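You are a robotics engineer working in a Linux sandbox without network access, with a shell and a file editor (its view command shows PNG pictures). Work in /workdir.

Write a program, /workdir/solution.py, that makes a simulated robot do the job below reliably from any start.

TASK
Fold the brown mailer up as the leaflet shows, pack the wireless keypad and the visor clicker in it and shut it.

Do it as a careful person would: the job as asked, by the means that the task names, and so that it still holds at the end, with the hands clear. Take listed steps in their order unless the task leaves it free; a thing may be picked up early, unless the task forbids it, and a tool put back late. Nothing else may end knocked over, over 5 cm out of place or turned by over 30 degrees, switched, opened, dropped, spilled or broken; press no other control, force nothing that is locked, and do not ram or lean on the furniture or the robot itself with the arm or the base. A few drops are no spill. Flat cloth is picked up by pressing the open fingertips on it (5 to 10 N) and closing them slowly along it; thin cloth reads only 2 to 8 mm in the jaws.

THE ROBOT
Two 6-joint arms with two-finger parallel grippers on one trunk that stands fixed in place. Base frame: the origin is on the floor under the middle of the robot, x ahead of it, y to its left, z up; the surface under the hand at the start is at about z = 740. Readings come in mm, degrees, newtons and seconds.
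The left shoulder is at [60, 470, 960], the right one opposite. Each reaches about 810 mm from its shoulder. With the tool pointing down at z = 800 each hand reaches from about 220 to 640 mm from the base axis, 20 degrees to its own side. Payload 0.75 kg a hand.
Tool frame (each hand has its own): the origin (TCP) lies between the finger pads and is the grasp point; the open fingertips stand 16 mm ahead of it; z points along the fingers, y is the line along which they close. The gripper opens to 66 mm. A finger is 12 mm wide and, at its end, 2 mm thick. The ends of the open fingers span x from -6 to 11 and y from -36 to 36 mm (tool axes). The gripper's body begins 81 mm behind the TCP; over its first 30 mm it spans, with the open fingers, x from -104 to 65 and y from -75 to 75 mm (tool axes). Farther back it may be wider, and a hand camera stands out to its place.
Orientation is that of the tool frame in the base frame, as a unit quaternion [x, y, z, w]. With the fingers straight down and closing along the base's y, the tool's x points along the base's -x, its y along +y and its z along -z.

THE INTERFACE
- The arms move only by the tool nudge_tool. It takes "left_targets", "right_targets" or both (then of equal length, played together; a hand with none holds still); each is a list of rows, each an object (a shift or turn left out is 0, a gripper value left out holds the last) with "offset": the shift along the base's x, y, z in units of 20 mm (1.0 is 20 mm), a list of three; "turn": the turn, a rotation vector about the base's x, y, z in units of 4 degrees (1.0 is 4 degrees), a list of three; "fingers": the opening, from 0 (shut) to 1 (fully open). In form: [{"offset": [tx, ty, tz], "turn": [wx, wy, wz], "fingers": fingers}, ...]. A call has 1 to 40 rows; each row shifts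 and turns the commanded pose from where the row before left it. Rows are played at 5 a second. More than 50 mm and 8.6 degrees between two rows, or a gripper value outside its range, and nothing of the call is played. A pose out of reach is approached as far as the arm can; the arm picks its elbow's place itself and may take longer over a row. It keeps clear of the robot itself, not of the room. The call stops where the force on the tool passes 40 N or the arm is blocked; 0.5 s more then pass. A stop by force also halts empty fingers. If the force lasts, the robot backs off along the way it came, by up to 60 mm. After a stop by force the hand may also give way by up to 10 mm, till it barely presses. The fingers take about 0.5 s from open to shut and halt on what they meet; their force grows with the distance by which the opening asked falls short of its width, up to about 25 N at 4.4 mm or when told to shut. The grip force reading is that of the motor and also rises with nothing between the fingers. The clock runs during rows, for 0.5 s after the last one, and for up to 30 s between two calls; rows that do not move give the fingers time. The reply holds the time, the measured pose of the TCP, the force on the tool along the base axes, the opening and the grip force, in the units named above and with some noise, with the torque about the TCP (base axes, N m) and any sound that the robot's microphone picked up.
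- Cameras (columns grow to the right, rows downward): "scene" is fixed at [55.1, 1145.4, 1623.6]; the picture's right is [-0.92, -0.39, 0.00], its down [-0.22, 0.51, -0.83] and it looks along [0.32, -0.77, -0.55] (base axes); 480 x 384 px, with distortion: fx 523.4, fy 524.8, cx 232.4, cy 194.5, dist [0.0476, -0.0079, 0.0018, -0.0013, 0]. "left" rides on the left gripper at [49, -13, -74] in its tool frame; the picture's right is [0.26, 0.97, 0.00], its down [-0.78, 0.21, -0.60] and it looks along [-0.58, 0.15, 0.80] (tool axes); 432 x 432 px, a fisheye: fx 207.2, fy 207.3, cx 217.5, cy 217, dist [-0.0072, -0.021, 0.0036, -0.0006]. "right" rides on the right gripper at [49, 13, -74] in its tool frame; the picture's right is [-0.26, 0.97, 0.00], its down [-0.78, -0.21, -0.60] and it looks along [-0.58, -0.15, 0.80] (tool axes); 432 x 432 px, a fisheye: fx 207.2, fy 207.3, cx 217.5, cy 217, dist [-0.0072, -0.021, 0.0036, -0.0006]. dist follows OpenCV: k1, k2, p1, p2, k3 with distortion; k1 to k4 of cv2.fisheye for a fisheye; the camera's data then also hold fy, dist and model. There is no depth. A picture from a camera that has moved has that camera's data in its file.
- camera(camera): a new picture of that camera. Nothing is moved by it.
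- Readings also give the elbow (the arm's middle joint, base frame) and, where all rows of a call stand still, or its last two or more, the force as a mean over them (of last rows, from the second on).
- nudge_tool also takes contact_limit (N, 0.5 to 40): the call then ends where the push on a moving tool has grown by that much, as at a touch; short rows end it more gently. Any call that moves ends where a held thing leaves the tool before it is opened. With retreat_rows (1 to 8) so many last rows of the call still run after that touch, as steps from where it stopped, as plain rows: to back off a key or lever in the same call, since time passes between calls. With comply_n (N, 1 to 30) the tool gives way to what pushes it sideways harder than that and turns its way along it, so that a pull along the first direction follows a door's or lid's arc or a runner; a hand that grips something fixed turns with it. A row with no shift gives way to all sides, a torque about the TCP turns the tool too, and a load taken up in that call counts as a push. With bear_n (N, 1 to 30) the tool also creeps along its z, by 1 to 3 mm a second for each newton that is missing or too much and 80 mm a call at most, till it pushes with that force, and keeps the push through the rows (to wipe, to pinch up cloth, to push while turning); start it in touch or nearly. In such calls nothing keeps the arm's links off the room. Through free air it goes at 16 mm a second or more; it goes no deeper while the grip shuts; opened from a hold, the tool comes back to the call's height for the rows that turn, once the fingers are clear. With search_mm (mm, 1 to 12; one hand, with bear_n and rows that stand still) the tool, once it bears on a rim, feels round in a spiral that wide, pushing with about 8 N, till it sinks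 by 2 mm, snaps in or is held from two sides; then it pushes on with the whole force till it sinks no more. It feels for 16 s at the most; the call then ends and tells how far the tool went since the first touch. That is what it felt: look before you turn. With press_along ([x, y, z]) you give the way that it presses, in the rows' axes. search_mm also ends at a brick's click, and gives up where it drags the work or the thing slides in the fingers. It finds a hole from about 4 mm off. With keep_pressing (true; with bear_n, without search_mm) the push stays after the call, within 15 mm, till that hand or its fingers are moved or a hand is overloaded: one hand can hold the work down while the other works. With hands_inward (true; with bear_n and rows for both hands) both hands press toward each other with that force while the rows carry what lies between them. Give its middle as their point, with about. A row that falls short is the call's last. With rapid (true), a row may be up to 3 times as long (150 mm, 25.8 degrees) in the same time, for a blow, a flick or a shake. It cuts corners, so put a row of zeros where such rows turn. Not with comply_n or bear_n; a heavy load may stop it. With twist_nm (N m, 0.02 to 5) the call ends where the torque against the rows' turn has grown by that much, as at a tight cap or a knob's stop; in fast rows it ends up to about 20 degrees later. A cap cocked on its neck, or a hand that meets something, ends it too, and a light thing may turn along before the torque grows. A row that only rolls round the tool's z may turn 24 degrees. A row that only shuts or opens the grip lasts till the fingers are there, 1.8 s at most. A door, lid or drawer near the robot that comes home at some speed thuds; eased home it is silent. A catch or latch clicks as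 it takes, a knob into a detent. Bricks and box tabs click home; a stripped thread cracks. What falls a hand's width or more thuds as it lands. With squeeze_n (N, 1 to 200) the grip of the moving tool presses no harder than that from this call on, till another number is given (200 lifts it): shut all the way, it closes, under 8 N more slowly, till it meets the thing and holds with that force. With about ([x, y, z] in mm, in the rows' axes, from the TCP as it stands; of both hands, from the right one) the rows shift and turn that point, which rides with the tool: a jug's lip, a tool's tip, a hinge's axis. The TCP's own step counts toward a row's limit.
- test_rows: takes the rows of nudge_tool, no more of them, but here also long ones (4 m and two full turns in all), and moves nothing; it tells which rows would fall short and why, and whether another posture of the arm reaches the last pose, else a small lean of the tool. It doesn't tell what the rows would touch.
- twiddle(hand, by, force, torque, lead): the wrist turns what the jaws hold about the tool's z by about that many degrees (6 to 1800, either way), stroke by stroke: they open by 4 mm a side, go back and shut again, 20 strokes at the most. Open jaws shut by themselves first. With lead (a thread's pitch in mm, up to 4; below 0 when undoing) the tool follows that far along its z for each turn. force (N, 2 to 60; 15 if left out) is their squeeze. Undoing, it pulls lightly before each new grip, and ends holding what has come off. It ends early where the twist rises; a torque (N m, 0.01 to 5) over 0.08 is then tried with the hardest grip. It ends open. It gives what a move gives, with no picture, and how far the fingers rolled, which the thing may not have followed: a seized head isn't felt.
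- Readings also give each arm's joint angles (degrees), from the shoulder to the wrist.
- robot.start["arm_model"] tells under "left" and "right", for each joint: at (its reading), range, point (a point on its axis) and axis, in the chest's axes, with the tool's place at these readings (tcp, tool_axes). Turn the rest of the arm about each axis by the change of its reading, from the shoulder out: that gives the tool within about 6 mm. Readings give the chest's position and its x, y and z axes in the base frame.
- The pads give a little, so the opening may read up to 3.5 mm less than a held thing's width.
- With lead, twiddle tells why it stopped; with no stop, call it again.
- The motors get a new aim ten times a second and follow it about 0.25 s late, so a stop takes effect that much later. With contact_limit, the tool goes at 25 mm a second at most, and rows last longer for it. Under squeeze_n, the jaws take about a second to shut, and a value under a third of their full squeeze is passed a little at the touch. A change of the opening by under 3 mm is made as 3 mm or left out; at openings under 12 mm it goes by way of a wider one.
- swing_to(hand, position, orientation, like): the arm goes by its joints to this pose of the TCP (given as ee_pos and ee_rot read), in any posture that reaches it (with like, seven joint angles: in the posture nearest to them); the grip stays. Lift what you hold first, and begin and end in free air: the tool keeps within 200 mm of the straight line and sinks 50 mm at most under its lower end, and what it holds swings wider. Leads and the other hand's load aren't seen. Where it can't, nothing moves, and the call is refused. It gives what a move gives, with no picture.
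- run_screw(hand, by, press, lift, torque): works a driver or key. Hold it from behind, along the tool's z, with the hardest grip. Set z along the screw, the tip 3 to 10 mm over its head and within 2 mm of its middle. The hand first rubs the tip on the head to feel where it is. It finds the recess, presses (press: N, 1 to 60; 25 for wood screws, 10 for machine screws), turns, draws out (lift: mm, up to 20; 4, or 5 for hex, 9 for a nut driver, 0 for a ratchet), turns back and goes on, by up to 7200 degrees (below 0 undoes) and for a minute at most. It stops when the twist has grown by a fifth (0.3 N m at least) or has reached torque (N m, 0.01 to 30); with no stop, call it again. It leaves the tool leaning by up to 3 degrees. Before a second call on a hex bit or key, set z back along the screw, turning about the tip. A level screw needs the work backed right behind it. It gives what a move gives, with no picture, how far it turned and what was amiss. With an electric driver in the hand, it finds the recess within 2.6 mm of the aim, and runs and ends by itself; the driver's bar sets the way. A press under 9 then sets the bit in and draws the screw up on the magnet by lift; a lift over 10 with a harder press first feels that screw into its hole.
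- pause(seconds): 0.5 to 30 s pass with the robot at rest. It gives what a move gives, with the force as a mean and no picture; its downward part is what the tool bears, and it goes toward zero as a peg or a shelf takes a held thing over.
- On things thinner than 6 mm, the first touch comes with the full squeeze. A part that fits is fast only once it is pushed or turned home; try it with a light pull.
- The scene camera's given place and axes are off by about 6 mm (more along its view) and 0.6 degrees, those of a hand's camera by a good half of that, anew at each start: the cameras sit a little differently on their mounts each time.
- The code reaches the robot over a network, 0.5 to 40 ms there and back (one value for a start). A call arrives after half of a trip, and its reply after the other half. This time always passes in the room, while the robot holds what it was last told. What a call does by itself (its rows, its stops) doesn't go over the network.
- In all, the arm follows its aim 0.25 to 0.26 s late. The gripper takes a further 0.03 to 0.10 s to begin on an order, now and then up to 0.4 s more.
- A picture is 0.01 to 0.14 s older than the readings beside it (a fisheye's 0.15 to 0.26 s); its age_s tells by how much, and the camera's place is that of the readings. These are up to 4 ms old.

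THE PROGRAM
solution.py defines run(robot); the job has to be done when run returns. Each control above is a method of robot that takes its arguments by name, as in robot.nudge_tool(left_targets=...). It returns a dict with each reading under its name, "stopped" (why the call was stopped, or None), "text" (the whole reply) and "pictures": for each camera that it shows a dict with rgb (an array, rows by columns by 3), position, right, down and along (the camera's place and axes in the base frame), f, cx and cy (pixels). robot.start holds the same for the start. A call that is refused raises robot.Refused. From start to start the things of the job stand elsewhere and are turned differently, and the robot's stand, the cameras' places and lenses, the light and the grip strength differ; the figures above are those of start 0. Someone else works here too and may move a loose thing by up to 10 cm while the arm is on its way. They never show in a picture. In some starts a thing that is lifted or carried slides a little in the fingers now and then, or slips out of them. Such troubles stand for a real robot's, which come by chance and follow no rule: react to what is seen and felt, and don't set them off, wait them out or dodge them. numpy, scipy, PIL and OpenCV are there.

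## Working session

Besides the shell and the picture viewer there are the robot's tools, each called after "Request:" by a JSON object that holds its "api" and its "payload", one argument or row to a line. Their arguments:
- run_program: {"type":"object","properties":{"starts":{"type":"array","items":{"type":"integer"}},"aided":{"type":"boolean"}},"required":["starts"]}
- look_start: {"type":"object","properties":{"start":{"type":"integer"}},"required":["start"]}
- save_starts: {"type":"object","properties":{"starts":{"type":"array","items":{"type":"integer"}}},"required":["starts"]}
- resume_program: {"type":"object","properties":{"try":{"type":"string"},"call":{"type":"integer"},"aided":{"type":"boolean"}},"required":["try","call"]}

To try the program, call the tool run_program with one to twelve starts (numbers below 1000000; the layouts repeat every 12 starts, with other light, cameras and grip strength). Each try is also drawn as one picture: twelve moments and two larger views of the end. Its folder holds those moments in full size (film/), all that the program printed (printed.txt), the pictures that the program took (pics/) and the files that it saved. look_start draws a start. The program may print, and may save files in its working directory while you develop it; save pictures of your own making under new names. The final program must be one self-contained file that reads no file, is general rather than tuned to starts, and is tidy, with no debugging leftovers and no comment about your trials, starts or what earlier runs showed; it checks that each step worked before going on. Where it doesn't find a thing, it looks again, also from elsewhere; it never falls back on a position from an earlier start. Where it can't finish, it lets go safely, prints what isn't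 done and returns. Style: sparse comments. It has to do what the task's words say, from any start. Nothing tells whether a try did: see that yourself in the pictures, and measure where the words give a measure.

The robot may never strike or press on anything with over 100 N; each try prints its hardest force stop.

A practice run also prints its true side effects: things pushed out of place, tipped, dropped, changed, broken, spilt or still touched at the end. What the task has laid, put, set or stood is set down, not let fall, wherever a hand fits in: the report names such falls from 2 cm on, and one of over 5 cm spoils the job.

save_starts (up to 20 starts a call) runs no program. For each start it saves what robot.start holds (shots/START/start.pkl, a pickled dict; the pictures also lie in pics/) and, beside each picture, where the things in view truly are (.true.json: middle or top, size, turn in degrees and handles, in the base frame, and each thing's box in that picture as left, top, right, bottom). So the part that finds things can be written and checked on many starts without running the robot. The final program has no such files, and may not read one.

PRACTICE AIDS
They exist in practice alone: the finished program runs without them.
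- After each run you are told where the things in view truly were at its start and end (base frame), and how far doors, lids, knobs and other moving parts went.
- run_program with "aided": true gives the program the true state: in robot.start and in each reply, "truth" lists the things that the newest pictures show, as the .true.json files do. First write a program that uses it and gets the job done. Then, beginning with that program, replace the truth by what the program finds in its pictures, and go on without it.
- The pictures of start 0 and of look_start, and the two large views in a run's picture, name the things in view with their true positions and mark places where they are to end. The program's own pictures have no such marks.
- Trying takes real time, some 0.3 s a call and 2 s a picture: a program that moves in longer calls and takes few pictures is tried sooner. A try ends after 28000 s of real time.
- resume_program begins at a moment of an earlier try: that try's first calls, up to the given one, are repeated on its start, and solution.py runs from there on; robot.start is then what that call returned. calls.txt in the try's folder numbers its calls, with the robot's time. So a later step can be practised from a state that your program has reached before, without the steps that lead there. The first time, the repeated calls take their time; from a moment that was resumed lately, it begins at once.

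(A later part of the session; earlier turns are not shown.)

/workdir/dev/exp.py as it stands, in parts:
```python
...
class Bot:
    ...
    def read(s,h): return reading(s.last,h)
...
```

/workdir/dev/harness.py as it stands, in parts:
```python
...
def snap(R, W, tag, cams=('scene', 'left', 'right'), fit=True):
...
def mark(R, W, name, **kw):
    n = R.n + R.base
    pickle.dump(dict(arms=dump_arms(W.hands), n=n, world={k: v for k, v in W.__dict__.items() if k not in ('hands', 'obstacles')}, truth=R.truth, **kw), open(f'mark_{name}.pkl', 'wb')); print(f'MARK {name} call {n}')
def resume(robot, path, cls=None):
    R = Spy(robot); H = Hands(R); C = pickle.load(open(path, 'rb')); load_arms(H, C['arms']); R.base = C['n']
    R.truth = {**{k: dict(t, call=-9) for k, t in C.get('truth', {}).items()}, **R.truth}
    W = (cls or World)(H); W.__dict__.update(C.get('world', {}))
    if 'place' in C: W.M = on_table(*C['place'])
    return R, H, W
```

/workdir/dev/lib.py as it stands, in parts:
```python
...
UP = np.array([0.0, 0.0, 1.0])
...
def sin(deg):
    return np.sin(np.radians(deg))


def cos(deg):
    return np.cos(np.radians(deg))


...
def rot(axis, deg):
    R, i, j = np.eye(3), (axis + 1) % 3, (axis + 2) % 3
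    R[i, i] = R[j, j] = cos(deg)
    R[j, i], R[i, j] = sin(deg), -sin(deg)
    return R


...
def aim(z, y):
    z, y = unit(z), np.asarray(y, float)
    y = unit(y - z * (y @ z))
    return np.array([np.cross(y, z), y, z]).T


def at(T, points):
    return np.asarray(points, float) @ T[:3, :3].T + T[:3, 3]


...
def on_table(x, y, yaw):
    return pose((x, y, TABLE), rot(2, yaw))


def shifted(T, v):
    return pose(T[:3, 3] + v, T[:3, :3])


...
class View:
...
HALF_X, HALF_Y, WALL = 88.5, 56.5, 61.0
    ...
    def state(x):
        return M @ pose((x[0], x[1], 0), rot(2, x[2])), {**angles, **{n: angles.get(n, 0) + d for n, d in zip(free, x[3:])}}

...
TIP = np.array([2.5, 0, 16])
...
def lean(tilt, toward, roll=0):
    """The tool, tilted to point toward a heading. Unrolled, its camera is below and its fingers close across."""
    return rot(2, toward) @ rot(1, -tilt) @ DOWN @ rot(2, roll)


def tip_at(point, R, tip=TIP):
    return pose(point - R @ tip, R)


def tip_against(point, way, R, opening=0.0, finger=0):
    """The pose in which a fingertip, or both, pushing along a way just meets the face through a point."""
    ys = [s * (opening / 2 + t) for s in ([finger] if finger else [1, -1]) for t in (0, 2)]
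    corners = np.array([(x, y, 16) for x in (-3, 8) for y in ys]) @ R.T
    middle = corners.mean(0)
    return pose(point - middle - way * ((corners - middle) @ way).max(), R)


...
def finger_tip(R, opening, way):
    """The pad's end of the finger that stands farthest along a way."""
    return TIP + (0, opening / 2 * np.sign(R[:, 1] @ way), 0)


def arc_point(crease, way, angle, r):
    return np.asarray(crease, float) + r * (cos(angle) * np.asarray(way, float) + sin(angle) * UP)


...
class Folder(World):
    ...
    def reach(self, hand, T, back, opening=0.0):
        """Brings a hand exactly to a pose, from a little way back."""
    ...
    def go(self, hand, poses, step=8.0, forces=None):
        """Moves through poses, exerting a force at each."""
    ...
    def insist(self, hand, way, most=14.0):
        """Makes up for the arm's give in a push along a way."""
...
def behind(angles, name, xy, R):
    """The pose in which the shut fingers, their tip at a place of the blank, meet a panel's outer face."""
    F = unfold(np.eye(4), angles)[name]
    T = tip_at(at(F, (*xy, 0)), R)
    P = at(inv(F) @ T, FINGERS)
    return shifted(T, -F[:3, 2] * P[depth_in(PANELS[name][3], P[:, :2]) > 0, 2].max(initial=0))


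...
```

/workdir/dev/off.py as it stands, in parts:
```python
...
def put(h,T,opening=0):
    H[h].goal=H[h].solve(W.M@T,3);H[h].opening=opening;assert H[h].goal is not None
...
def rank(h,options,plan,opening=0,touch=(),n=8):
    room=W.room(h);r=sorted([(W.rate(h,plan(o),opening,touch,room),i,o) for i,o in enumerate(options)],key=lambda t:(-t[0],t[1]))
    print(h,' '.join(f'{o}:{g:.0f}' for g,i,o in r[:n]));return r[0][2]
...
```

```bash
cd /workdir && cat src/f_shape.py src/g_world.py src/h_touch.py
```

```text
# ------------------------------------------------------- the hand's shape

class Solid:
    """A convex body, from slices (z, x from, x to, y from, y to)."""

    def __init__(self, *slices, step=15.0):
        rings = np.array([[(a, c, z), (b, c, z), (b, d, z), (a, d, z)] for z, a, b, c, d in slices], float)
        self.slices, corners = slices, rings.reshape(-1, 3)
        self.low, self.high = corners.min(0), corners.max(0)
        self.planes = np.unique(ConvexHull(corners).equations.round(3), axis=0)
        edges = [*zip(corners, np.roll(rings, 1, 1).reshape(-1, 3)), *zip(corners[:-4], corners[4:])]
        self.points = np.unique(np.vstack([np.linspace(a, b, int(norm(b - a) / step) + 2) for a, b in edges]), axis=0)

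    def gap(self, T, points):
        """The least distance to the points, up to FAR."""
        P = (points - T[:3, 3]) @ T[:3, :3]
        P = P[((P > self.low - FAR) & (P < self.high + FAR)).all(1)]
        return (P @ self.planes[:, :3].T + self.planes[:, 3]).max(1, initial=-np.inf).min(initial=FAR)


FAR = 30.0
FINGER = Solid((16, -3, 8, 0, 2), (0, -6.5, 11.5, 0, 8.5), (-25, -15.5, 21, 0, 18), (-52, -26, 31.5, 1, 26),
               (-73, -17, 25, 3, 25), step=8.0)
BODY = [Solid((-72, -14, 25, -76, 76), (-101, -14, 25, -76, 76)),
        Solid((-72, 25, 62, -24, 24), (-83, 25, 67, -24, 24), (-93, 25, 60, -24, 24)),
        Solid((-80, -37, 20, -20, 20), (-135, -37, 20, -22, 22), (-230, -30, 30, -32, 32)),
        Solid((-98, -112, -106, -23, 23), (-120, -123, -37, -23, 23), (-143, -78, -37, -23, 23))]
FOREARM = Solid((0, -32, 32, -35, 35), (330, -32, 32, -35, 35), step=25.0)
TIP = np.array([2.5, 0, 16])


def hand_parts(T, opening):
    """The hand's solids with their poses; the two fingers come first."""
    return [(FINGER, T @ pose((0, s * opening / 2, 0), np.diag([1.0, s, 1]))) for s in (1, -1)] + [(b, T) for b in BODY]


def arm_parts(arm, q, opening=None):
    T, joints, axes = chain(arm.hand, q + arm.error[:6])
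    forearm = pose(joints[4] + arm.error[6:9], aim(joints[2] - joints[4], axes[4]))
    return hand_parts(shifted(T, arm.error[6:9]), arm.opening if opening is None else opening) + [(FOREARM, forearm)]


def surface(solids):
    return np.vstack([at(T, solid.points) for solid, T in solids])


def gap_to(solids, points):
    return min(solid.gap(T, points) for solid, T in solids)


def gap_between(A, B):
    return min(gap_to(A, surface(B)), gap_to(B, surface(A)))


def card_samples(step=8.0):
    rows = {}
    for k, (name, (_, _, _, outline)) in enumerate(PANELS.items()):
        low, high = outline.min(0), outline.max(0)
        grid = np.stack(np.meshgrid(*[np.arange(a + 3, b, step) for a, b in zip(low, high)]), -1).reshape(-1, 2)
        xy = np.vstack([grid[depth_in(outline, grid) > 2], outline, RIM_POINT[RIM_PANEL == k, :2]])
        rows[name] = np.c_[xy, np.full(len(xy), CARD / 2)]
    return rows


CARD_POINTS = card_samples()


def card_points(frames, without=()):
    return np.vstack([at(frames[name], P) for name, P in CARD_POINTS.items() if name not in without])


def lean(tilt, toward, roll=0):
    """The tool, tilted to point toward a heading. Unrolled, its camera is below and its fingers close across."""
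    return rot(2, toward) @ rot(1, -tilt) @ DOWN @ rot(2, roll)


def tip_at(point, R, tip=TIP):
    return pose(point - R @ tip, R)


def tip_against(point, way, R, opening=0.0, finger=0):
    """The pose in which a fingertip, or both, pushing along a way just meets the face through a point."""
    ys = [s * (opening / 2 + t) for s in ([finger] if finger else [1, -1]) for t in (0, 2)]
    corners = np.array([(x, y, 16) for x in (-3, 8) for y in ys]) @ R.T
    middle = corners.mean(0)
    return pose(point - middle - way * ((corners - middle) @ way).max(), R)


# ---------------------------------------------------- moving in free air

PLATE_X, PLATE_Z = 188.0, 850.0
PARK = np.array([25, 5, 95, 0, 75, 25.0])


class World:
    """What is known of the table top, and ways through it."""

    def __init__(self, hands):
        self.hands = hands
        self.M, self.angles = None, {}
        self.obstacles = {}

    def frames(self, **more):
        return unfold(self.M, {**self.angles, **more})

    def room(self, hand, other=None):
        """A function that gives the clearance of a posture from the furniture and the other arm."""
        arm, mate = self.hands[hand], self.hands[OTHER[hand]]
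        fixed = list(self.obstacles.values()) + (arm_parts(mate, mate.goal) if other is None else other)
        points = surface(fixed)

        def clearance(parts):
            P = surface(parts)
            plate = np.maximum(P[:, 0] - PLATE_X, P[:, 2] - PLATE_Z).min()
            return min(plate, surface(parts[2:])[:, 2].min() - TABLE, gap_to(parts, points), gap_to(fixed, P))

        return clearance

    def travel(self, hand, q, margin=14.0):
        """Goes to a posture through free air, by way of other postures if need be."""
        arm, room, card = self.hands[hand], self.room(hand), card_points(self.frames())

        def clearance(q):
            parts = arm_parts(arm, q)
            return min(room(parts), gap_to(parts, card), surface(parts[:2])[:, 2].min() - TABLE)

        def free(a, b):
            n = int(np.abs((b - a) * (9, 9, 7, 3, 4, 2)).sum() / 14) + 1
            for t in sorted(np.arange(1, n + 1) / n, key=lambda t: (t * 8) % 1):
                p = a + t * (b - a)
                need = min([margin] + [gap - 2 + 0.2 * np.abs((p - end) * (9, 9, 7, 3, 4, 2)).sum() for end, gap in ends])
                if clearance(p) < need:
                    return False
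            return True

        def near(q):
            T = arm.pose_at(q)
            way = rng.uniform(0, 90) * UP - rng.uniform(0, 70) * T[:3, 2] + rng.normal(0, 25, 3) * (tries > 6)
            return arm.solve(shifted(T, way))

        start, rng = arm.goal, np.random.default_rng(0)
        ends = [(end, clearance(end)) for end in (start, q)]
        forth, back, route = [[start]], [[q]], [q] if free(start, q) else None
        for tries in range(120):
            if route:
                break
            mine, theirs = (forth, back) if tries % 2 == 0 else (back, forth)
            branch = mine[rng.integers(len(mine))]
            via = near(branch[-1])
            if via is not None and tries > 12 and rng.random() < 0.4:
                via += rng.random() * (PARK - via) * (1, 1, 1, 1, 1, 0)
            if via is not None and free(branch[-1], via):
                mine.append(branch + [via])
                link = next((other for other in theirs if free(via, other[-1])), None)
                if link:
                    route = (mine[-1] + link[::-1] if mine is forth else link + mine[-1][::-1])[1:]
        if not route:
            raise Trouble(f"the {hand} hand finds no free way")
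        path = [p for a, b in zip([start] + route, route) for p in self.hands.arc(hand, b, a)]
        return self.hands.run({hand: path})


# ------------------------------------------------------ touching the card
# Strokes are planned in the mailer's frame.

def finger_tip(R, opening, way):
    """The pad's end of the finger that stands farthest along a way."""
    return TIP + (0, opening / 2 * np.sign(R[:, 1] @ way), 0)


def arc_point(crease, way, angle, r):
    return np.asarray(crease, float) + r * (cos(angle) * np.asarray(way, float) + sin(angle) * UP)


PRE = 6.0


class Folder(World):
    """Holding, dragging, lifting and pushing card."""

    def rate(self, hand, steps, opening=0.0, touch=(), room=None):
        """The least clearance along steps of (pose, crease angles); the fingers may meet the touched panels."""
        arm, room, worst = self.hands[hand], room or self.room(hand), FAR
        for T, angles in steps:
            q = arm.solve(self.M @ T, 3)
            if q is None:
                return -np.inf
            parts, frames = arm_parts(arm, q, opening), self.frames(**angles)
            worst = min(worst, room(parts), gap_to(parts[:2], card_points(frames, touch)) + 3,
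                        gap_to(parts[2:], card_points(frames)) - 3, q[4], 1.5 * (163 - q[2]), 3 * (q[2] - 17))
        return worst

    def choose(self, hand, options, plan, opening=0.0, touch=(), enough=14.0):
        """The first option whose plan leaves enough room, or else the roomiest."""
        room, best, most = self.room(hand), None, -2.0
        for option in options:
            gap = self.rate(hand, plan(option), opening, touch, room)
            if gap > most:
                best, most = option, gap
            if gap >= enough:
                break
        if best is None:
            raise Trouble(f"the {hand} hand has no room")
        print('choose', hand, best, round(most, 1))  # DEV
        return best

    def reach(self, hand, T, back, opening=0.0):
        """Brings a hand exactly to a pose, from a little way back."""
        H = self.hands
        if H[hand].opening != opening:
            H.grip(hand, opening)
        self.travel(hand, H.joint_path(hand, [self.M @ shifted(T, back)])[0])
        H.move(hand, self.M @ T, 8)
        H.settle(hand)

    def go(self, hand, poses, step=8.0, forces=None):
        """Moves through poses, exerting a force at each."""
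        H, path, pushes = self.hands, [], [self.hands[hand].push]
        for T, force in zip(poses, np.zeros((len(poses), 3)) if forces is None else forces):
            line = H.line(hand, self.M @ T, step, path[-1] if path else None)
            path += line
            pushes += list(np.linspace(pushes[-1], self.M[:3, :3] @ force, len(line) + 1)[1:])
        return H.follow(hand, path, 1, pushes=pushes[1:])

    def insist(self, hand, way, most=14.0):
        """Makes up for the arm's give in a push along a way."""
        arm, extra, way = self.hands[hand], 0.0, self.M[:3, :3] @ way
        T = arm.target
        for _ in range(5):
            miss = (at(T, TIP) - at(arm.T, TIP)) @ way
            if miss < 0.7 or extra >= most:
                break
            extra = min(extra + miss, most)
            self.hands.follow(hand, [shifted(T, extra * way)], 1)
        print('insist', round(extra, 1), round(miss, 1))  # DEV

    def hold(self, hand, point, R, newtons=20):
        self.reach(hand, tip_against(point + 5 * UP, -UP, R), 30 * UP)
        if not self.hands.touch(hand):
            raise Trouble(f"the {hand} hand does not feel the card")
        self.hands.press(hand, newtons)

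    def let_go(self, hand):
        self.hands.press(hand, 0)
        self.hands.move(hand, shifted(self.hands[hand].target, 25 * UP), 8)

    def park(self, hand):
        self.travel(hand, PARK)

    def drag(self, target, points, leans):
        """Slides the flat blank with a fingertip of each hand."""
        H = self.hands
        for h in HANDS:
            self.hold(h, points[h], leans[h], 10)
        start = {h: H[h].target for h in HANDS}
        grips = {h: at(inv(self.M) @ start[h], TIP) for h in HANDS}
        n = int(max(norm(at(target, p) - at(self.M, p)) for p in grips.values()) / 6) + 2
        H.run({h: H.joint_path(h, [tip_at(at(between(self.M, target, (i + 1) / n), grips[h]), start[h][:3, :3])
                                   for i in range(n)]) for h in HANDS}, 2)
        self.M = target
        for h in HANDS:
            H.press(h, 0)
        H.run({h: H.joint_path(h, H.line(h, shifted(H[h].target, 25 * UP), 8)) for h in HANDS})

    def fingertip(self, hand, way):
        T = inv(self.M) @ self.hands[hand].T
        return at(T, finger_tip(T[:3, :3], self.hands[hand].opening, way))

    def hook(self, hand, crease, way, length, top, stance):
        """Lifts a flap off the table by the friction of a finger's pad on its edge, and lets it go again."""
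        H, way = self.hands, np.asarray(way, float)
        self.reach(hand, hook_pose(crease, way, stance, 0, length + 3, 7), 35 * UP, 66.0)
        if not H.touch(hand):
            raise Trouble(f"the {hand} hand does not feel the table")
        z = self.fingertip(hand, way)[2]
        print('touch', self.fingertip(hand, way))  # DEV
        self.go(hand, [hook_pose(crease, way, stance, 0, r, z) for r in (length + 1, length - 2)], 2, [-6 * UP - 3 * way, -6 * UP - (PRE + 4) * way])
        print('in', self.fingertip(hand, way), inv(self.M)[:3,:3] @ H[hand].force)  # DEV
        angles = np.r_[0, 1.5, 3, np.linspace(6, top, 8)]
        self.go(hand, [hook_pose(crease, way, stance, a, length - 2, z) for a in angles], 6,
                [arc_point(0, way, a, -PRE) + arc_point(0, way, a + 90, a / 18) for a in angles])
        p = self.fingertip(hand, way) - crease; print('up', p, np.hypot(p @ way, p[2]))  # DEV
        self.go(hand, [hook_pose(crease, way, stance, top, length + 7, z)])


FINGERS = surface([(Solid(*FINGER.slices, step=2.0), T) for _, T in hand_parts(np.eye(4), 0)[:2]])


def behind(angles, name, xy, R):
    """The pose in which the shut fingers, their tip at a place of the blank, meet a panel's outer face."""
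    F = unfold(np.eye(4), angles)[name]
    T = tip_at(at(F, (*xy, 0)), R)
    P = at(inv(F) @ T, FINGERS)
    return shifted(T, -F[:3, 2] * P[depth_in(PANELS[name][3], P[:, :2]) > 0, 2].max(initial=0))


def shove_pose(crease, way, stance, angle, length, pitch=14.0, depth=14.0):
    """The open hand with its outer finger behind a flap's edge."""
    slant = min(angle + pitch, 90) - angle
    r, lag = length - 3 - depth * sin(angle + slant), depth * cos(angle + slant) + CARD / 2
    return hook_pose(crease, way, stance, angle - heading((r, lag)), np.hypot(r, lag), CARD / 2, pitch)


def hook_pose(crease, way, stance, angle, r, z=0.0, pitch=None):
    """The open hand with its outer fingertip on an arc round a crease. A stance is a lean along the crease and a roll."""
    sideways, roll = stance
    pitch = 9 + 0.35 * min(angle, 32) if pitch is None else pitch
    R = turn(np.cross(UP, way) * pitch) @ turn(np.multiply(way, sideways)) @ lean(0, heading(np.negative(way)), roll)
    return tip_at(arc_point(crease, way, angle, r) + z * UP, R, finger_tip(R, 66, way))
```

```bash
cd /workdir && cat dev/harness.py dev/off.py dev/e5.py dev/e1.py dev/sheet.py dev/mk.py dev/t6.py; cat dev/e4.py
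```

```text
# ---- dev harness
import os, pickle, threading, time, sys
np.set_printoptions(precision=1, suppress=True, linewidth=200)
class Spy:
    """wraps the robot: watchdog, call count, truth, picture log"""
    def __init__(s, robot):
        s.r = robot; s.start = robot.start; s.Refused = robot.Refused; s.n = 0; s.base = 0; s.truth = {}; s.t = time.time(); s.log = []; s.last = robot.start
        s.note(robot.start)
        def dog():
            while True:
                time.sleep(5)
                if time.time() - s.t > 240: print('WATCHDOG', flush=True); os._exit(3)
        threading.Thread(target=dog, daemon=True).start()
    def note(s, r):
        for t in r.get('truth', []) or []: s.truth[t['name'].replace('brown mailer ', '')] = dict(t, call=s.n)
    def __getattr__(s, name):
        def f(**kw):
            r = getattr(s.r, name)(**kw); s.n += 1; s.t = time.time(); s.note(r)
            if name != 'camera' and name != 'test_rows':
                s.last = r
                odd = [l for l in r['text'].split('\n') if l.split(':')[0].replace(' ', '_') not in KNOWN and 'joints allow' not in l and 'stops so far' not in l]
                if odd: print(f'  [{s.n}] ODD', '; '.join(odd)[:230])
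            return r
        return f
    def M(s):
        m = s.truth['brown mailer']; return on_table(*m['centre'][:2], m['yaw'])
    def angles(s):
        return {SHORT(k): t['now'] for k, t in s.truth.items() if 'now' in t}
    def brief(s):
        m = s.truth['brown mailer']
        return f"box {m['centre'][0]:.0f},{m['centre'][1]:.0f},{m['yaw']:.0f} " + (f"TILT {m['tilt']} " if m.get('tilt') else '') + ' '.join(f"{ABBR(SHORT(k))}{'' if s.n - t['call'] < 3 else '?'}={t['now']:.0f}" for k, t in sorted(s.truth.items()) if abs(t.get('now', 0)) > 1.5)
def SHORT(k): return k.replace(' wall top', ' top').replace(' wall', '').replace('lid wing', 'wing').replace(' flap', '')
def ABBR(k): return k.replace('left ', 'L').replace('right ', 'R').replace('front ear', 'fe').replace('back ear', 'be')
KNOWN = {'time', 'chest_position', 'chest_axes'} | {h + '_' + k for h in HANDS for k in ('ee_pos', 'ee_rot', 'ft_force', 'moment', 'grip_width', 'finger_force', 'joint_angles', 'elbow', 'mean_force')}
def dump_arms(H): return {h: dict(H[h].__dict__) for h in HANDS}
def load_arms(H, d):
    for h in HANDS: H[h].__dict__.update({k: v for k, v in d[h].items() if k != 'lag' or v[0, 1] > -1.5})

def truth_state(R, fresh=6):
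    """pose from all listed panel middles, and the angles"""
    ang = R.angles(); M0 = R.M(); t0 = R.truth['brown mailer']['call']; rows = []
    F = unfold(np.eye(4), ang)
    for k, t in R.truth.items():
        n = SHORT(k)
        if n in PANELS and t['call'] >= t0 - 2 and abs(ang.get(n, 0)) < 3 and n not in ('tuck',) and 'wing' not in n:
            o = PANELS[n][3]; rows.append((at(F[n], [*(o.min(0) + o.max(0)) / 2, 1.5]), t['centre']))
    return M0, ang
def snap(R, W, tag, cams=('scene', 'left', 'right'), fit=True):
    from PIL import Image
    H = W.hands; V = [H.look(c) for c in cams]
    for c, v in zip(cams, V): Image.fromarray(v.rgb).save(f's_{R.n:03d}_{tag}_{c}.png')
    W.angles.update(R.angles()); M = G55 @ R.M(); note = ''
    pickle.dump(dict(views=[(v.camera, v.lens, v.T) for v in V], M=M, angles=dict(W.angles), truth=R.truth, arms=dump_arms(H)), open(f'd_{R.n:03d}_{tag}.pkl', 'wb'))
    if fit:
        W.M, _, share = fit_mailer([v for v in V if v.camera != 'scene'], M, W.angles, reaches=(6, 3, 2)); D = inv(M) @ W.M
        note = f'| fit {D[:2,3]} {heading(D[:,0]):.1f} {share:.2f}'
    print(f'[{R.n}] {tag}:', R.brief(), note)
G55 = on_table(311.5, 5.5, -84.7) @ inv(on_table(315, 5, -84))
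def state(W, h, tip=TIP):
    a = W.hands[h]; Mi = inv(W.M)
    return f"{h[0]} tip {at(Mi @ a.T, tip)} aim {at(Mi @ a.target, tip)} F {Mi[:3,:3] @ a.force} w {a.width}"
def mark(R, W, name, **kw):
    n = R.n + R.base
    pickle.dump(dict(arms=dump_arms(W.hands), n=n, world={k: v for k, v in W.__dict__.items() if k not in ('hands', 'obstacles')}, truth=R.truth, **kw), open(f'mark_{name}.pkl', 'wb')); print(f'MARK {name} call {n}')
def resume(robot, path, cls=None):
    R = Spy(robot); H = Hands(R); C = pickle.load(open(path, 'rb')); load_arms(H, C['arms']); R.base = C['n']
    R.truth = {**{k: dict(t, call=-9) for k, t in C.get('truth', {}).items()}, **R.truth}
    W = (cls or World)(H); W.__dict__.update(C.get('world', {}))
    if 'place' in C: W.M = on_table(*C['place'])
    return R, H, W
import sys;sys.path.insert(0,'/workdir/dev')
exec(open('/workdir/dev/lib.py').read());exec(open('/workdir/dev/harness.py').read())
class Fake:
    start=pickle.load(open('/workdir/shots/55/start.pkl','rb'));Refused=Exception
H=Hands(Fake);W=Folder(H);W.M=on_table(370,-25,-90)
for h in HANDS: H[h].goal=PARK.copy()
def put(h,T,opening=0):
    H[h].goal=H[h].solve(W.M@T,3);H[h].opening=opening;assert H[h].goal is not None
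def detail(h,steps,opening=0,touch=()):
    room=W.room(h)
    for T,st in steps:
        q=H[h].solve(W.M@T,3)
        if q is None: print(st,'unreachable',H[h].postures(W.M@T)[:1]);continue
        P=arm_parts(H[h],q,opening);F=W.frames(**st)
        g={n:(gap_to(P[:2],at(F[n],CARD_POINTS[n])),gap_to(P[2:],at(F[n],CARD_POINTS[n]))) for n in PANELS}
        print({ABBR(k):round(v) for k,v in st.items()},'room %.0f'%room(P),'q',q.round(),' '.join(f'{ABBR(n)}:{a:.0f}/{b:.0f}' for n,(a,b) in g.items() if min(a,b)<14))
def rank(h,options,plan,opening=0,touch=(),n=8):
    room=W.room(h);r=sorted([(W.rate(h,plan(o),opening,touch,room),i,o) for i,o in enumerate(options)],key=lambda t:(-t[0],t[1]))
    print(h,' '.join(f'{o}:{g:.0f}' for g,i,o in r[:n]));return r[0][2]
from itertools import product
def wall(a):
    t,hd,ro,x=[np.interp(a,(18,30,45,60,75,90,110,128),v) for v in ((48,56,62,68,70,70,62,58),(180,178,178,182,200,210,210,210),(0,0,0,0,10,20,20,20),(79,77,74,72,72,72,72,72))]
    return behind({'back':a},'back',(x,98),lean(t,hd,ro))
def run(robot):
    R,H,W=resume(robot,'/workdir/runs/024_start55/mark_held.pkl',Folder);H['left'].push=-24*UP
    c,w,st=(104,56.5,0),(0,1,0),(0,-90)
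    for k in range(2):
        W.hook('right',c,w,58,52,st);snap(R,W,'hooked');a0=W.angles['back']
        if a0>12: break
    mark(R,W,'hooked');assert a0>12
    T=wall(a0);T[2,3]+=max(0,6-at(T,TIP)[2]);p=at(T,TIP);print(p)
    W.reach('right',tip_at(p+(50,0,2),lean(38,180)),(5,0,45));W.go('right',[T],5);print(state(W,'right'));snap(R,W,'under')
    for lo,hi in ((a0,45),(45,85),(85,123)):
        W.go('right',[wall(a) for a in np.linspace(lo,hi,6)[1:]]);print(state(W,'right'));snap(R,W,f'a{hi}')
    W.insist('right',np.array([0,-sin(123),cos(123)]));R.pause(seconds=8);snap(R,W,'over')
    W.go('right',[wall(a) for a in range(115,59,-10)]+[shifted(wall(60),(50,10,10))]);snap(R,W,'back')
    mark(R,W,'back')
PARK={h:np.array([25,5,95,0,75,25.]) for h in HANDS}
def run(robot):
    R=Spy(robot);H=Hands(R);M=R.M();place=[M[0,3],M[1,3],heading(M[:,0])]
    for h in HANDS: H.swing(h,H[h].angles+[0,-2,0,0,0,0])
    H.run({h:H.arc(h,PARK[h]) for h in HANDS})
    G=[[place,[]]]
    for h in HANDS:
        for q in viewpoints(H[h],M,9):
            H.run({h:H.arc(h,q)},2);v=H.look(h);n,s=locate_camera(v,unfold(on_table(*G[0][0]),{}));print(h,q,n,round(s,2))
            if n>90 and s>.55: G[0][1].append(v)
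        H.run({h:H.arc(h,PARK[h])})
    t=time.time();print(calibrate(H,G),G[0][0],time.time()-t)
    np.set_printoptions(precision=2)
    for h in HANDS: print(H[h].error)
    for v in G[0][1]:
        T=H.camera_pose(v,H[v.camera].error);locate_camera(v,unfold(on_table(*G[0][0]),{}),12);print((v.T-T)[:3,3],turn_of(v.T@inv(T)))
    print('call',R.n);pickle.dump(dict(arms=dump_arms(H),place=G[0][0],n=R.n),open('/workdir/dev/cal55.pkl','wb'))
    V=[]
    # the right gripper seen by the left camera
    for w in (66,0):
        for h in HANDS: H.grip(h,w);V.append(('tips',h,w,H.look(h),H[h].T))
    TL=pose([330,90,880],aim([.1,-.55,-.83],[1,0,0]))
    for k in (1,-1):
        TL=pose([330,90,880],aim([0,-1,-.25],[k,0,0]))
        if H['left'].solve(TL) is not None: break
    H.grip('left',66)
    TL=pose([340,85,850],aim([.25,-.7,-.55],[1,0.3,0]));print(H['left'].solve(TL))
    H.run({'left':H.arc('left',H['left'].solve(TL))},2)
    for yaw in (0,30,60,90,120,150,180,-30,-60,-90,-120):
        q=H['right'].solve(pose([400,-80,775],rot(2,yaw)@DOWN))
        if q is None: continue
        H.run({'right':H.arc('right',q)},1);e=H.settle('right');print(yaw,e,H['right'].lag.ravel());V.append(('shape',yaw,0,H.look('left'),H['right'].T))
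    pickle.dump([(a,b,c,v.lens,v.T,T) for a,b,c,v,T in V],open('V.pkl','wb'))
import sys,glob,re
from PIL import Image,ImageDraw
# usage: sheet.py run pattern cols [crop x0 y0 x1 y1] [scale]
run=glob.glob(f'/workdir/runs/{int(sys.argv[1]):03d}_*');run=sorted(run)
if ':' in sys.argv[2]: st,pat=sys.argv[2].split(':');run=[r for r in run if r.endswith('start'+st)]
else: pat=sys.argv[2]
fs=[f for f in sorted(glob.glob(run[0]+'/s_*.png')) if re.search(pat,f.split('/')[-1])]
cols=int(sys.argv[3]);crop=[int(a) for a in sys.argv[4:8]];sc=float(sys.argv[8]) if len(sys.argv)>8 else 1
ims=[]
for f in fs:
    im=Image.open(f)
    if crop and 'scene' in f: im=im.crop(crop)
    if 'scene' in f or not crop: im=im.resize((int(im.width*sc),int(im.height*sc)),Image.BICUBIC)
    ImageDraw.Draw(im).text((3,3),f.split('/')[-1][2:-4],fill=(255,255,0));ims.append(im)
w=max(i.width for i in ims);h=max(i.height for i in ims)
S=Image.new('RGB',(w*min(cols,len(ims)),h*((len(ims)+cols-1)//cols)))
for k,i in enumerate(ims): S.paste(i,(w*(k%cols),h*(k//cols)))
S.save('/workdir/v/s.png');print(len(ims),S.size)
import sys,glob
s=''.join(open(f).read() for f in sorted(glob.glob('/workdir/src/*.py')))
open('/workdir/dev/lib.py','w').write(s)
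if len(sys.argv)>1: s+='\n'+open('/workdir/dev/harness.py').read()+'\n'+open(sys.argv[1]).read()
open('/workdir/solution.py','w').write(s)
compile(s,'solution.py','exec')
exec(open('/workdir/dev/off.py').read())
W.M=on_table(378,-25,-90)
for top,x,y in ((128,-20,-35),(128,-40,-30),(124,-20,-35),(124,10,-35)):
    print(top,x,y,end=' ')
    rank('left',list(product((38,42,46,50),(30,40,50,60,70),(0,-15,-30,-45,180,-150,-120,-100,30))),lambda o:[(tip_against(np.array([x,y,3.]),-UP,lean(*o)),{'back':a}) for a in (top-10,top)],0,('floor','front'),4)
for a,x in ((18,80),(30,77),(45,74),(60,72),(75,72),(90,72),(110,72),(128,72)):
    print(a,end=' ')
    rank('right',list(product((95,100,105),(45,55,62,70),(160,170,180,195,210),(0,20,40))),lambda o:[(behind({'back':a},'back',(x,o[0]),lean(*o[1:])),{'back':a,'right back ear':30})],0,('back','right back ear'),5)
def hooker(R,H,M,h,crease,way,L,tilt,top,rate=.5,pre=8):
    crease=np.array([*crease,0.]);way=np.array([*way,0.])
    def make(roll):
        tip=np.array([2.5,33,16.]);RR=lean(tilt,heading(-way),roll)
        if (RR@tip)[2]>(RR@TIP)[2]: tip[1]*=-1
        return (lambda a,r,z0=0:place_tool(M,crease+r*cos(a)*way+(z0+r*sin(a))*UP,lean(tilt+rate*min(a,40),heading(-way),roll),tip)),tip
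    opts=[make(r) for r in (90,-90)]
    P,tip=opts[pick(H,h,[[P(a,L) for a in np.linspace(0,top,5)] for P,_ in opts])]
    H.run({h:H.arc(h,H[h].solve(P(0,L+2,50)))})
    H.move(h,P(0,L+2,7));H.settle(h);touch(H,h,tip=tip)
    z0=at(inv(M)@H[h].T,tip)[2]
    H.move(h,P(0,L-pre,z0),step=4,still=2);print(state(H,M,h,tip))
    last=[0]
    def go(a,r,n=3):
        H.follow(h,[P(b,r,z0) for b in np.linspace(last[0],a,n+1)[1:]],still=2);last[0]=a
        p=at(inv(M)@H[h].T,tip)-crease-z0*UP
        H.look(h)
        print(f'{a}: at {heading((p@way,p[2])):.1f} r {np.hypot(p@way,p[2]):.1f} F {inv(M)[:3,:3]@H[h].force}',R.brief()[30:])
    return go
def run(robot):
    R,H,C=resume(robot,'/workdir/runs/010_start55/mark_held.pkl');M=C['M'];G=C['G']
    go=hooker(R,H,M,'right',(85,76),(1,0),52,4,120,rate=.6)
    go(50,42,8);go(50,60,1);go(10,60,3);go(10,44,1)
    t=time.time()
    for hold in (0,3,10,30,60,120,240):
        go(125,40,6)
        for k in range((hold+29)//30): R.pause(seconds=min(hold,30))
        print('held',hold,time.time()-t)
        go(35,42,6)
    snap(R,H,'end')
```

View /workdir/start0/pics/000_scene.png

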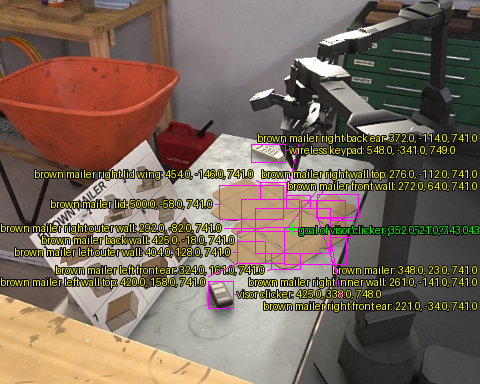

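```bash
cd /workdir && cat runs/031_start55/printed.txt; ls runs/031_start55; python3 dev/sheet.py 31 'hooked' 3 220 100 440 300 1.96
```

```text
touch [104.4 118.3   2.1]
in [104.4 114.4   2. ] [-8.3 17.8  0.3]
up [-3.3 29.2 42.7] 51.71701345675065
[18] hooked: box 375,-27,-90 back=2 | fit [ 0.5 -0.1] 1.0 0.73
touch [104.  118.1   2.1]
in [104.3 114.6   2.3] [-4.  16.1 -2.1]
up [ 1.2 36.1 45. ] 57.693125647850586
[32] hooked: box 374,-27,-90 back=11 Rbe=7 | fit [1.3 0.1] 0.2 0.62
MARK hooked call 138
Traceback (most recent call last):
  File "solution.py", line 1005, in run
    mark(R,W,'hooked');assert a0>12
                              ^^^^^
AssertionError
calls.txt
d_018_hooked.pkl
d_032_hooked.pkl
film
film.png
mark_hooked.pkl
pics
printed.txt
s_018_hooked_left.png
s_018_hooked_right.png
s_018_hooked_scene.png
s_032_hooked_left.png
s_032_hooked_right.png
s_032_hooked_scene.png
solution.py
6 (1296, 864)
```

View /workdir/v/s.png

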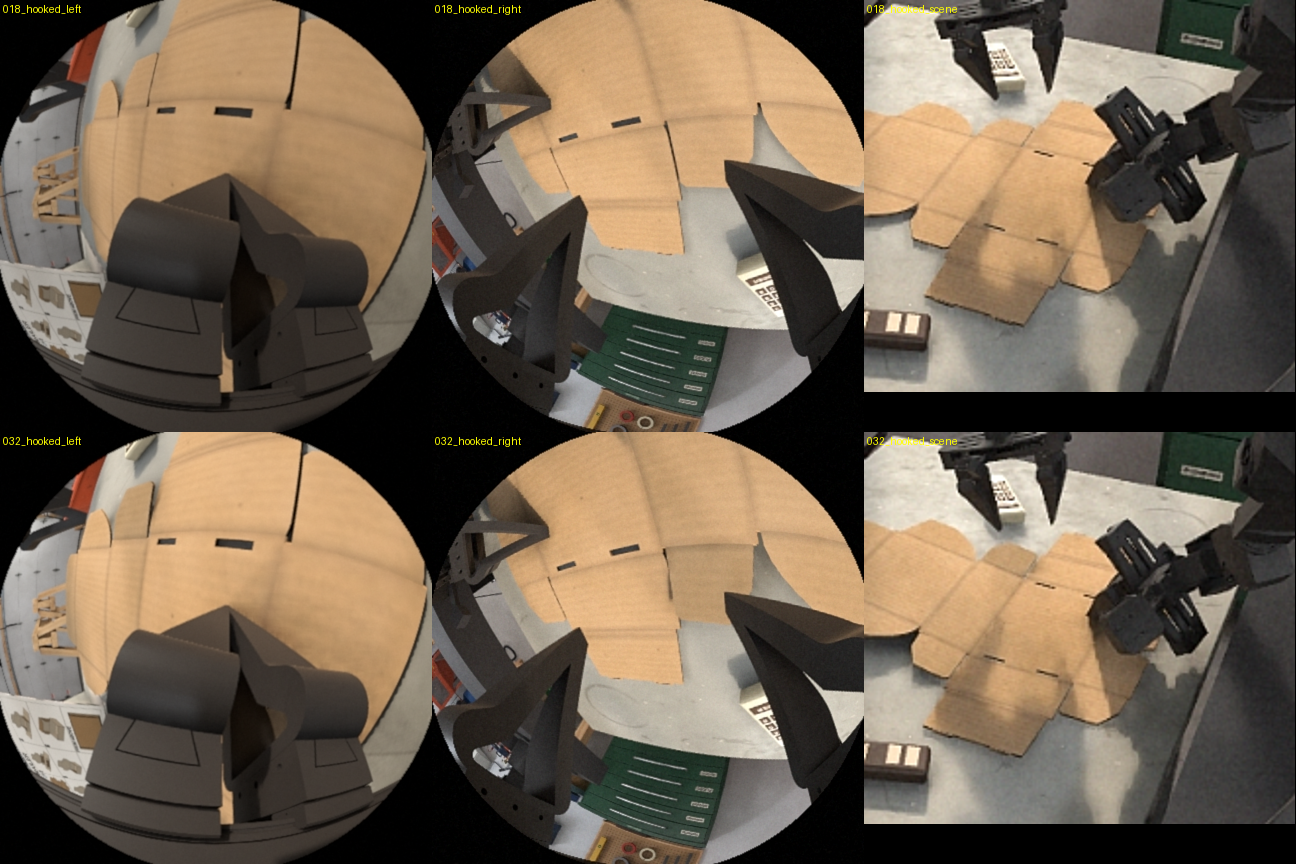

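```bash
cd /workdir && cat > dev/e5.py <<'EOF'
def wall(a):
    t,hd,ro,x=[np.interp(a,(18,30,45,60,75,90,110,128),v) for v in ((48,56,62,68,70,70,62,58),(180,178,178,182,200,210,210,210),(0,0,0,0,10,20,20,20),(79,77,74,72,72,72,72,72))]
    return behind({'back':a},'back',(x,98),lean(t,hd,ro))
def run(robot):
    R,H,W=resume(robot,'/workdir/runs/031_start55/mark_hooked.pkl',Folder);H['left'].push=-24*UP
    a0=18
    T=wall(a0);T[2,3]+=max(0,6-at(T,TIP)[2]);p=at(T,TIP);print(p)
    W.reach('right',tip_at((146,p[1],8),lean(44,180)),(5,0,45));snap(R,W,'before');W.go('right',[T],5);print(state(W,'right'));snap(R,W,'under')
    for lo,hi in ((a0,45),(45,85),(85,123)):
        W.go('right',[wall(a) for a in np.linspace(lo,hi,6)[1:]]);print(state(W,'right'));snap(R,W,f'a{hi}')
    W.insist('right',np.array([0,-sin(123),cos(123)]));R.pause(seconds=8);snap(R,W,'over')
    W.go('right',[wall(a) for a in range(115,59,-10)]+[shifted(wall(60),(50,10,10))]);snap(R,W,'back')
    mark(R,W,'back')
EOF
python3 dev/mk.py dev/e5.py
```

```text
(no output)
```

Request:
{"api": "resume_program", "payload": {
  "try": "031_start55",
  "call": 138,
  "aided": true
}}

```text
start 55: the program crashed; ended at 242 s after 24 calls; force stops 1, the hardest at 40 N; side effects: wj mailer is still touched; picture: runs/032_start55/film.png
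truly, at the start (base frame, mm): brown mailer middle [315.0, 5.0, 741.0], turned -84.0 degrees; wireless keypad middle [530.0, -281.0, 749.0], turned -144.0 degrees; brown mailer inside top [319.0, 5.0, 743.0], turned -84.0 degrees; visor clicker middle [429.0, 254.0, 748.0], turned 108.0 degrees; brown mailer right back ear middle [411.0, -96.0, 741.0], turned to 0.0 degrees (shut 90.0, open 0.0); brown mailer right wall top middle [330.0, -148.0, 741.0], turned to 0.0 degrees (shut 90.0, open 0.0); brown mailer right inner wall middle [333.0, -181.0, 741.0], turned to 0.0 degrees (shut 90.0, open 0.0); brown mailer right outer wall middle [327.0, -114.0, 741.0], turned to -0.0 degrees (shut 90.0, open 0.0); brown mailer right lid wing middle [497.0, -77.0, 741.0], turned to 0.0 degrees (shut 90.0, open 0.0); brown mailer right front ear middle [240.0, -113.0, 741.0], turned to -0.0 degrees (shut 90.0, open 0.0); brown mailer back wall middle [401.0, 13.0, 741.0], turned to -0.0 degrees (shut 90.0, open 0.0); brown mailer lid middle [486.0, 22.0, 741.0], turned to -0.0 degrees (shut 90.0, open 0.0); brown mailer front wall middle [228.0, -4.0, 741.0], turned to 0.0 degrees (shut 90.0, open 0.0); brown mailer left outer wall middle [303.0, 123.0, 741.0], turned to -0.0 degrees (shut 90.0, open 0.0); brown mailer left front ear middle [219.0, 105.0, 741.0], turned to -0.0 degrees (shut 90.0, open 0.0); brown mailer left wall top middle [300.0, 157.0, 741.0], turned to 0.0 degrees (shut 90.0, open 0.0)
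truly, at the end (base frame, mm): brown mailer middle [349.0, -16.0, 741.0], turned -61.0 degrees; wireless keypad middle [530.0, -281.0, 749.0], turned -144.0 degrees; brown mailer inside top [353.0, -14.0, 743.0], turned -61.0 degrees; visor clicker middle [429.0, 254.0, 748.0], turned 108.0 degrees; brown mailer right back ear middle [472.0, -69.0, 762.0], turned to 33.4 degrees (shut 90.0, open 0.0); brown mailer front wall middle [274.0, -58.0, 742.0], turned to 0.2 degrees (shut 90.0, open 0.0); brown mailer right outer wall middle [407.0, -120.0, 742.0], turned to 0.0 degrees (shut 90.0, open 0.0); brown mailer right front ear middle [328.0, -154.0, 742.0], turned to 0.0 degrees (shut 90.0, open 0.0); brown mailer right wall top middle [424.0, -149.0, 742.0], turned to 0.6 degrees (shut 90.0, open 0.0); brown mailer right inner wall middle [440.0, -179.0, 742.0], turned to -0.0 degrees (shut 90.0, open 0.0); brown mailer right lid wing middle [546.0, -20.0, 770.0], turned to -0.0 degrees (shut 90.0, open 0.0); brown mailer back wall middle [425.0, 26.0, 749.0], turned to 14.5 degrees (shut 90.0, open 0.0); brown mailer left front ear middle [221.0, 38.0, 742.0], turned to 0.1 degrees (shut 90.0, open 0.0); brown mailer left outer wall middle [291.0, 88.0, 742.0], turned to 0.0 degrees (shut 90.0, open 0.0); brown mailer lid middle [497.0, 66.0, 770.0], turned to -1.1 degrees (shut 90.0, open 0.0); brown mailer left back ear middle [370.0, 121.0, 749.0], turned to 0.0 degrees (shut 90.0, open 0.0)
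truly, parts that move: brown mailer right back ear turns from 90 (shut) to 0 (open) degrees: 0 at the start, -0.1 to 33.4 on the way, 33.4 at the end; brown mailer right wall top turns from 90 (shut) to 0 (open) degrees: 0 at the start, 0 to 0.6 on the way, 0.6 at the end; brown mailer right inner wall turns from 90 (shut) to 0 (open) degrees: 0 at the start, 0 to 0 on the way, -0 at the end; brown mailer right outer wall turns from 90 (shut) to 0 (open) degrees: -0 at the start, -0 to 0.1 on the way, 0 at the end; brown mailer right lid wing turns from 90 (shut) to 0 (open) degrees: 0 at the start, 0 to 0 on the way, -0 at the end; brown mailer right front ear turns from 90 (shut) to 0 (open) degrees: -0 at the start, -0 to 0.1 on the way, 0 at the end; brown mailer back wall turns from 90 (shut) to 0 (open) degrees: -0 at the start, -0 to 45.1 on the way, 14.5 at the end; brown mailer lid turns from 90 (shut) to 0 (open) degrees: -0 at the start, -1.3 to -0 on the way, -1.1 at the end
[ 79.  102.4   6. ]
[12] before: box 374,-27,-90 back=11 Rbe=7 | fit [-2.5  0.9] -0.6 0.62
  [13] ODD stopped in row 13 (left hand): the force on the tool passed its limit at 40 N (the readings are from after the stop); the commanded pose is now the measured one
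r tip [107.5 119.2   6.9] aim [107.5 119.2   6.9] F [-3.1  3.  -0.3] w 0.0
[16] under: box 371,-26,-87 back=12 Rbe=5 | fit [-1.  -0.7] 0.2 0.50
r tip [ 84.5 116.2  34. ] aim [ 74.  100.   16.6] F [3.2 8.1 4.1] w 0.0
[20] a45: box 358,-23,-77 back=25 Rbe=21 | fit [-1.6  0.9] 0.7 0.51
r tip [73.4 67.4 56.9] aim [72.  63.6 42.5] F [  2.4 -10.9   4.1] w 0.0
[24] a85: box 349,-16,-61 back=14 Rbe=33 | fit [-0.5  1.2] 0.7 0.42
Traceback (most recent call last):
  File "solution.py", line 1005, in run
    W.go('right',[wall(a) for a in np.linspace(lo,hi,6)[1:]]);print(state(W,'right'));snap(R,W,f'a{hi}')
    ~~~~^^^^^^^^^^^^^^^^^^^^^^^^^^^^^^^^^^^^^^^^^^^^^^^^^^^^^
  File "solution.py", line 837, in go
    return H.follow(hand, path, 1, pushes=pushes[1:])
           ~~~~~~~~^^^^^^^^^^^^^^^^^^^^^^^^^^^^^^^^^^
  File "solution.py", line 506, in follow
    return self.run({hand: self.joint_path(hand, poses)}, still, **options)
                           ~~~~~~~~~~~~~~~^^^^^^^^^^^^^
  File "solution.py", line 497, in joint_path
    raise Trouble(f"the {hand} arm cannot reach")
<run_path>.Trouble: the right arm cannot reach
```

```bash
cd /workdir && python3 dev/sheet.py 32 '(before|under)' 3 220 100 440 300 1.96
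```

```text
6 (1296, 864)
```

View /workdir/v/s.png

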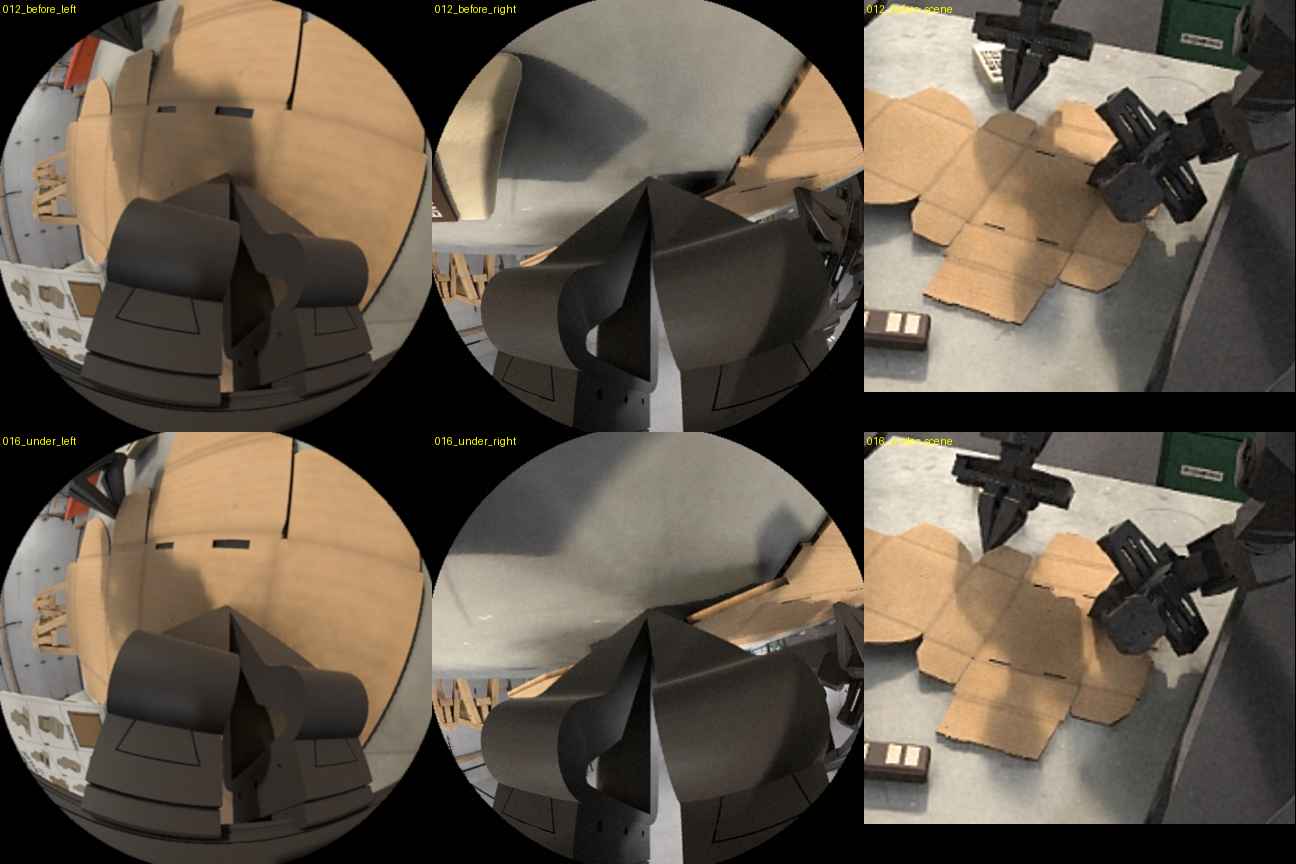

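```bash
cd /workdir
cat > dev/t6.py <<'EOF'
exec(open('/workdir/dev/off.py').read())
W.M=on_table(378,-25,-90)
def fork(wall,a,x,r,beta,phi,lag,w,flip=1):
    s=1 if wall=='back' else -1
    way=np.array([0,s,0.]);c=way*HALF_Y+UP*1.5
    along=arc_point(0,way,a,1);n=arc_point(0,way,a+90,1)
    z=-(cos(beta)*(cos(phi)*np.array([1,0,0])+sin(phi)*along)+sin(beta)*n)
    R=aim(z,arc_point(0,way,a+90-lag,1))
    if R[:,0]@along*flip>0: R=R@rot(2,180)
    tip=finger_tip(R,w,-n)
    return tip_at(c+r*along-1.5*n+(x,0,0),R,tip)
put('left',tip_against(np.array([45,-35,3.]),-UP,lean(46,70,-100)))
for a,w in ((8,66),(20,66),(40,66),(60,66),(75,40),(90,20),(110,14),(125,14),(135,14)):
    print(a,end=' ')
    rank('right',list(product((0,10,20,28,34),(-15,0,15,30),(0,15))),lambda o:[(fork('back',a,74,45,*o,w),{'back':a,'right back ear':o[0]})],w,('back','right back ear','right wing'),7)
EOF
python3 dev/mk.py && timeout 250 python3 dev/t6.py
```

```text
8 right (34, 0, 0):12 (34, 0, 15):11 (34, 15, 15):10 (34, 15, 0):10 (28, 15, 0):9 (28, 15, 15):9 (34, -15, 15):9
20 right (34, 0, 0):12 (34, 0, 15):11 (28, 0, 0):11 (34, 15, 15):10 (34, 15, 0):10 (28, 15, 0):9 (28, 15, 15):9
40 right (34, 0, 0):12 (28, 0, 0):12 (34, 0, 15):11 (34, 15, 15):10 (34, 15, 0):10 (28, 15, 0):9 (28, 15, 15):9
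60 right (34, 0, 15):10 (0, 15, 15):10 (34, 15, 15):10 (34, 15, 0):10 (28, 15, 0):9 (28, 15, 15):9 (20, 15, 0):9
75 right (34, 15, 15):10 (34, 15, 0):10 (28, 15, 0):9 (28, 15, 15):9 (20, 15, 0):9 (10, 15, 15):9 (20, 15, 15):9
90 right (28, 30, 15):7 (34, 30, 0):6 (20, 30, 15):6 (20, 30, 0):6 (10, 30, 0):6 (10, 30, 15):6 (0, 15, 0):5
110 right (10, 30, 0):6 (0, 30, 15):5 (20, 30, 15):5 (20, 30, 0):3 (0, 15, 15):-1 (28, 30, 15):-3 (28, 30, 0):-3
125 right (0, 30, 15):5 (0, 30, 0):3 (10, 30, 15):-1 (10, 30, 0):-6 (0, 15, 0):-10 (20, 30, 15):-12 (20, 30, 0):-16
135 right (0, 30, 15):-0 (0, 30, 0):-7 (10, 30, 15):-12 (0, 15, 15):-17 (10, 30, 0):-22 (0, 15, 0):-24 (20, 30, 15):-26
```

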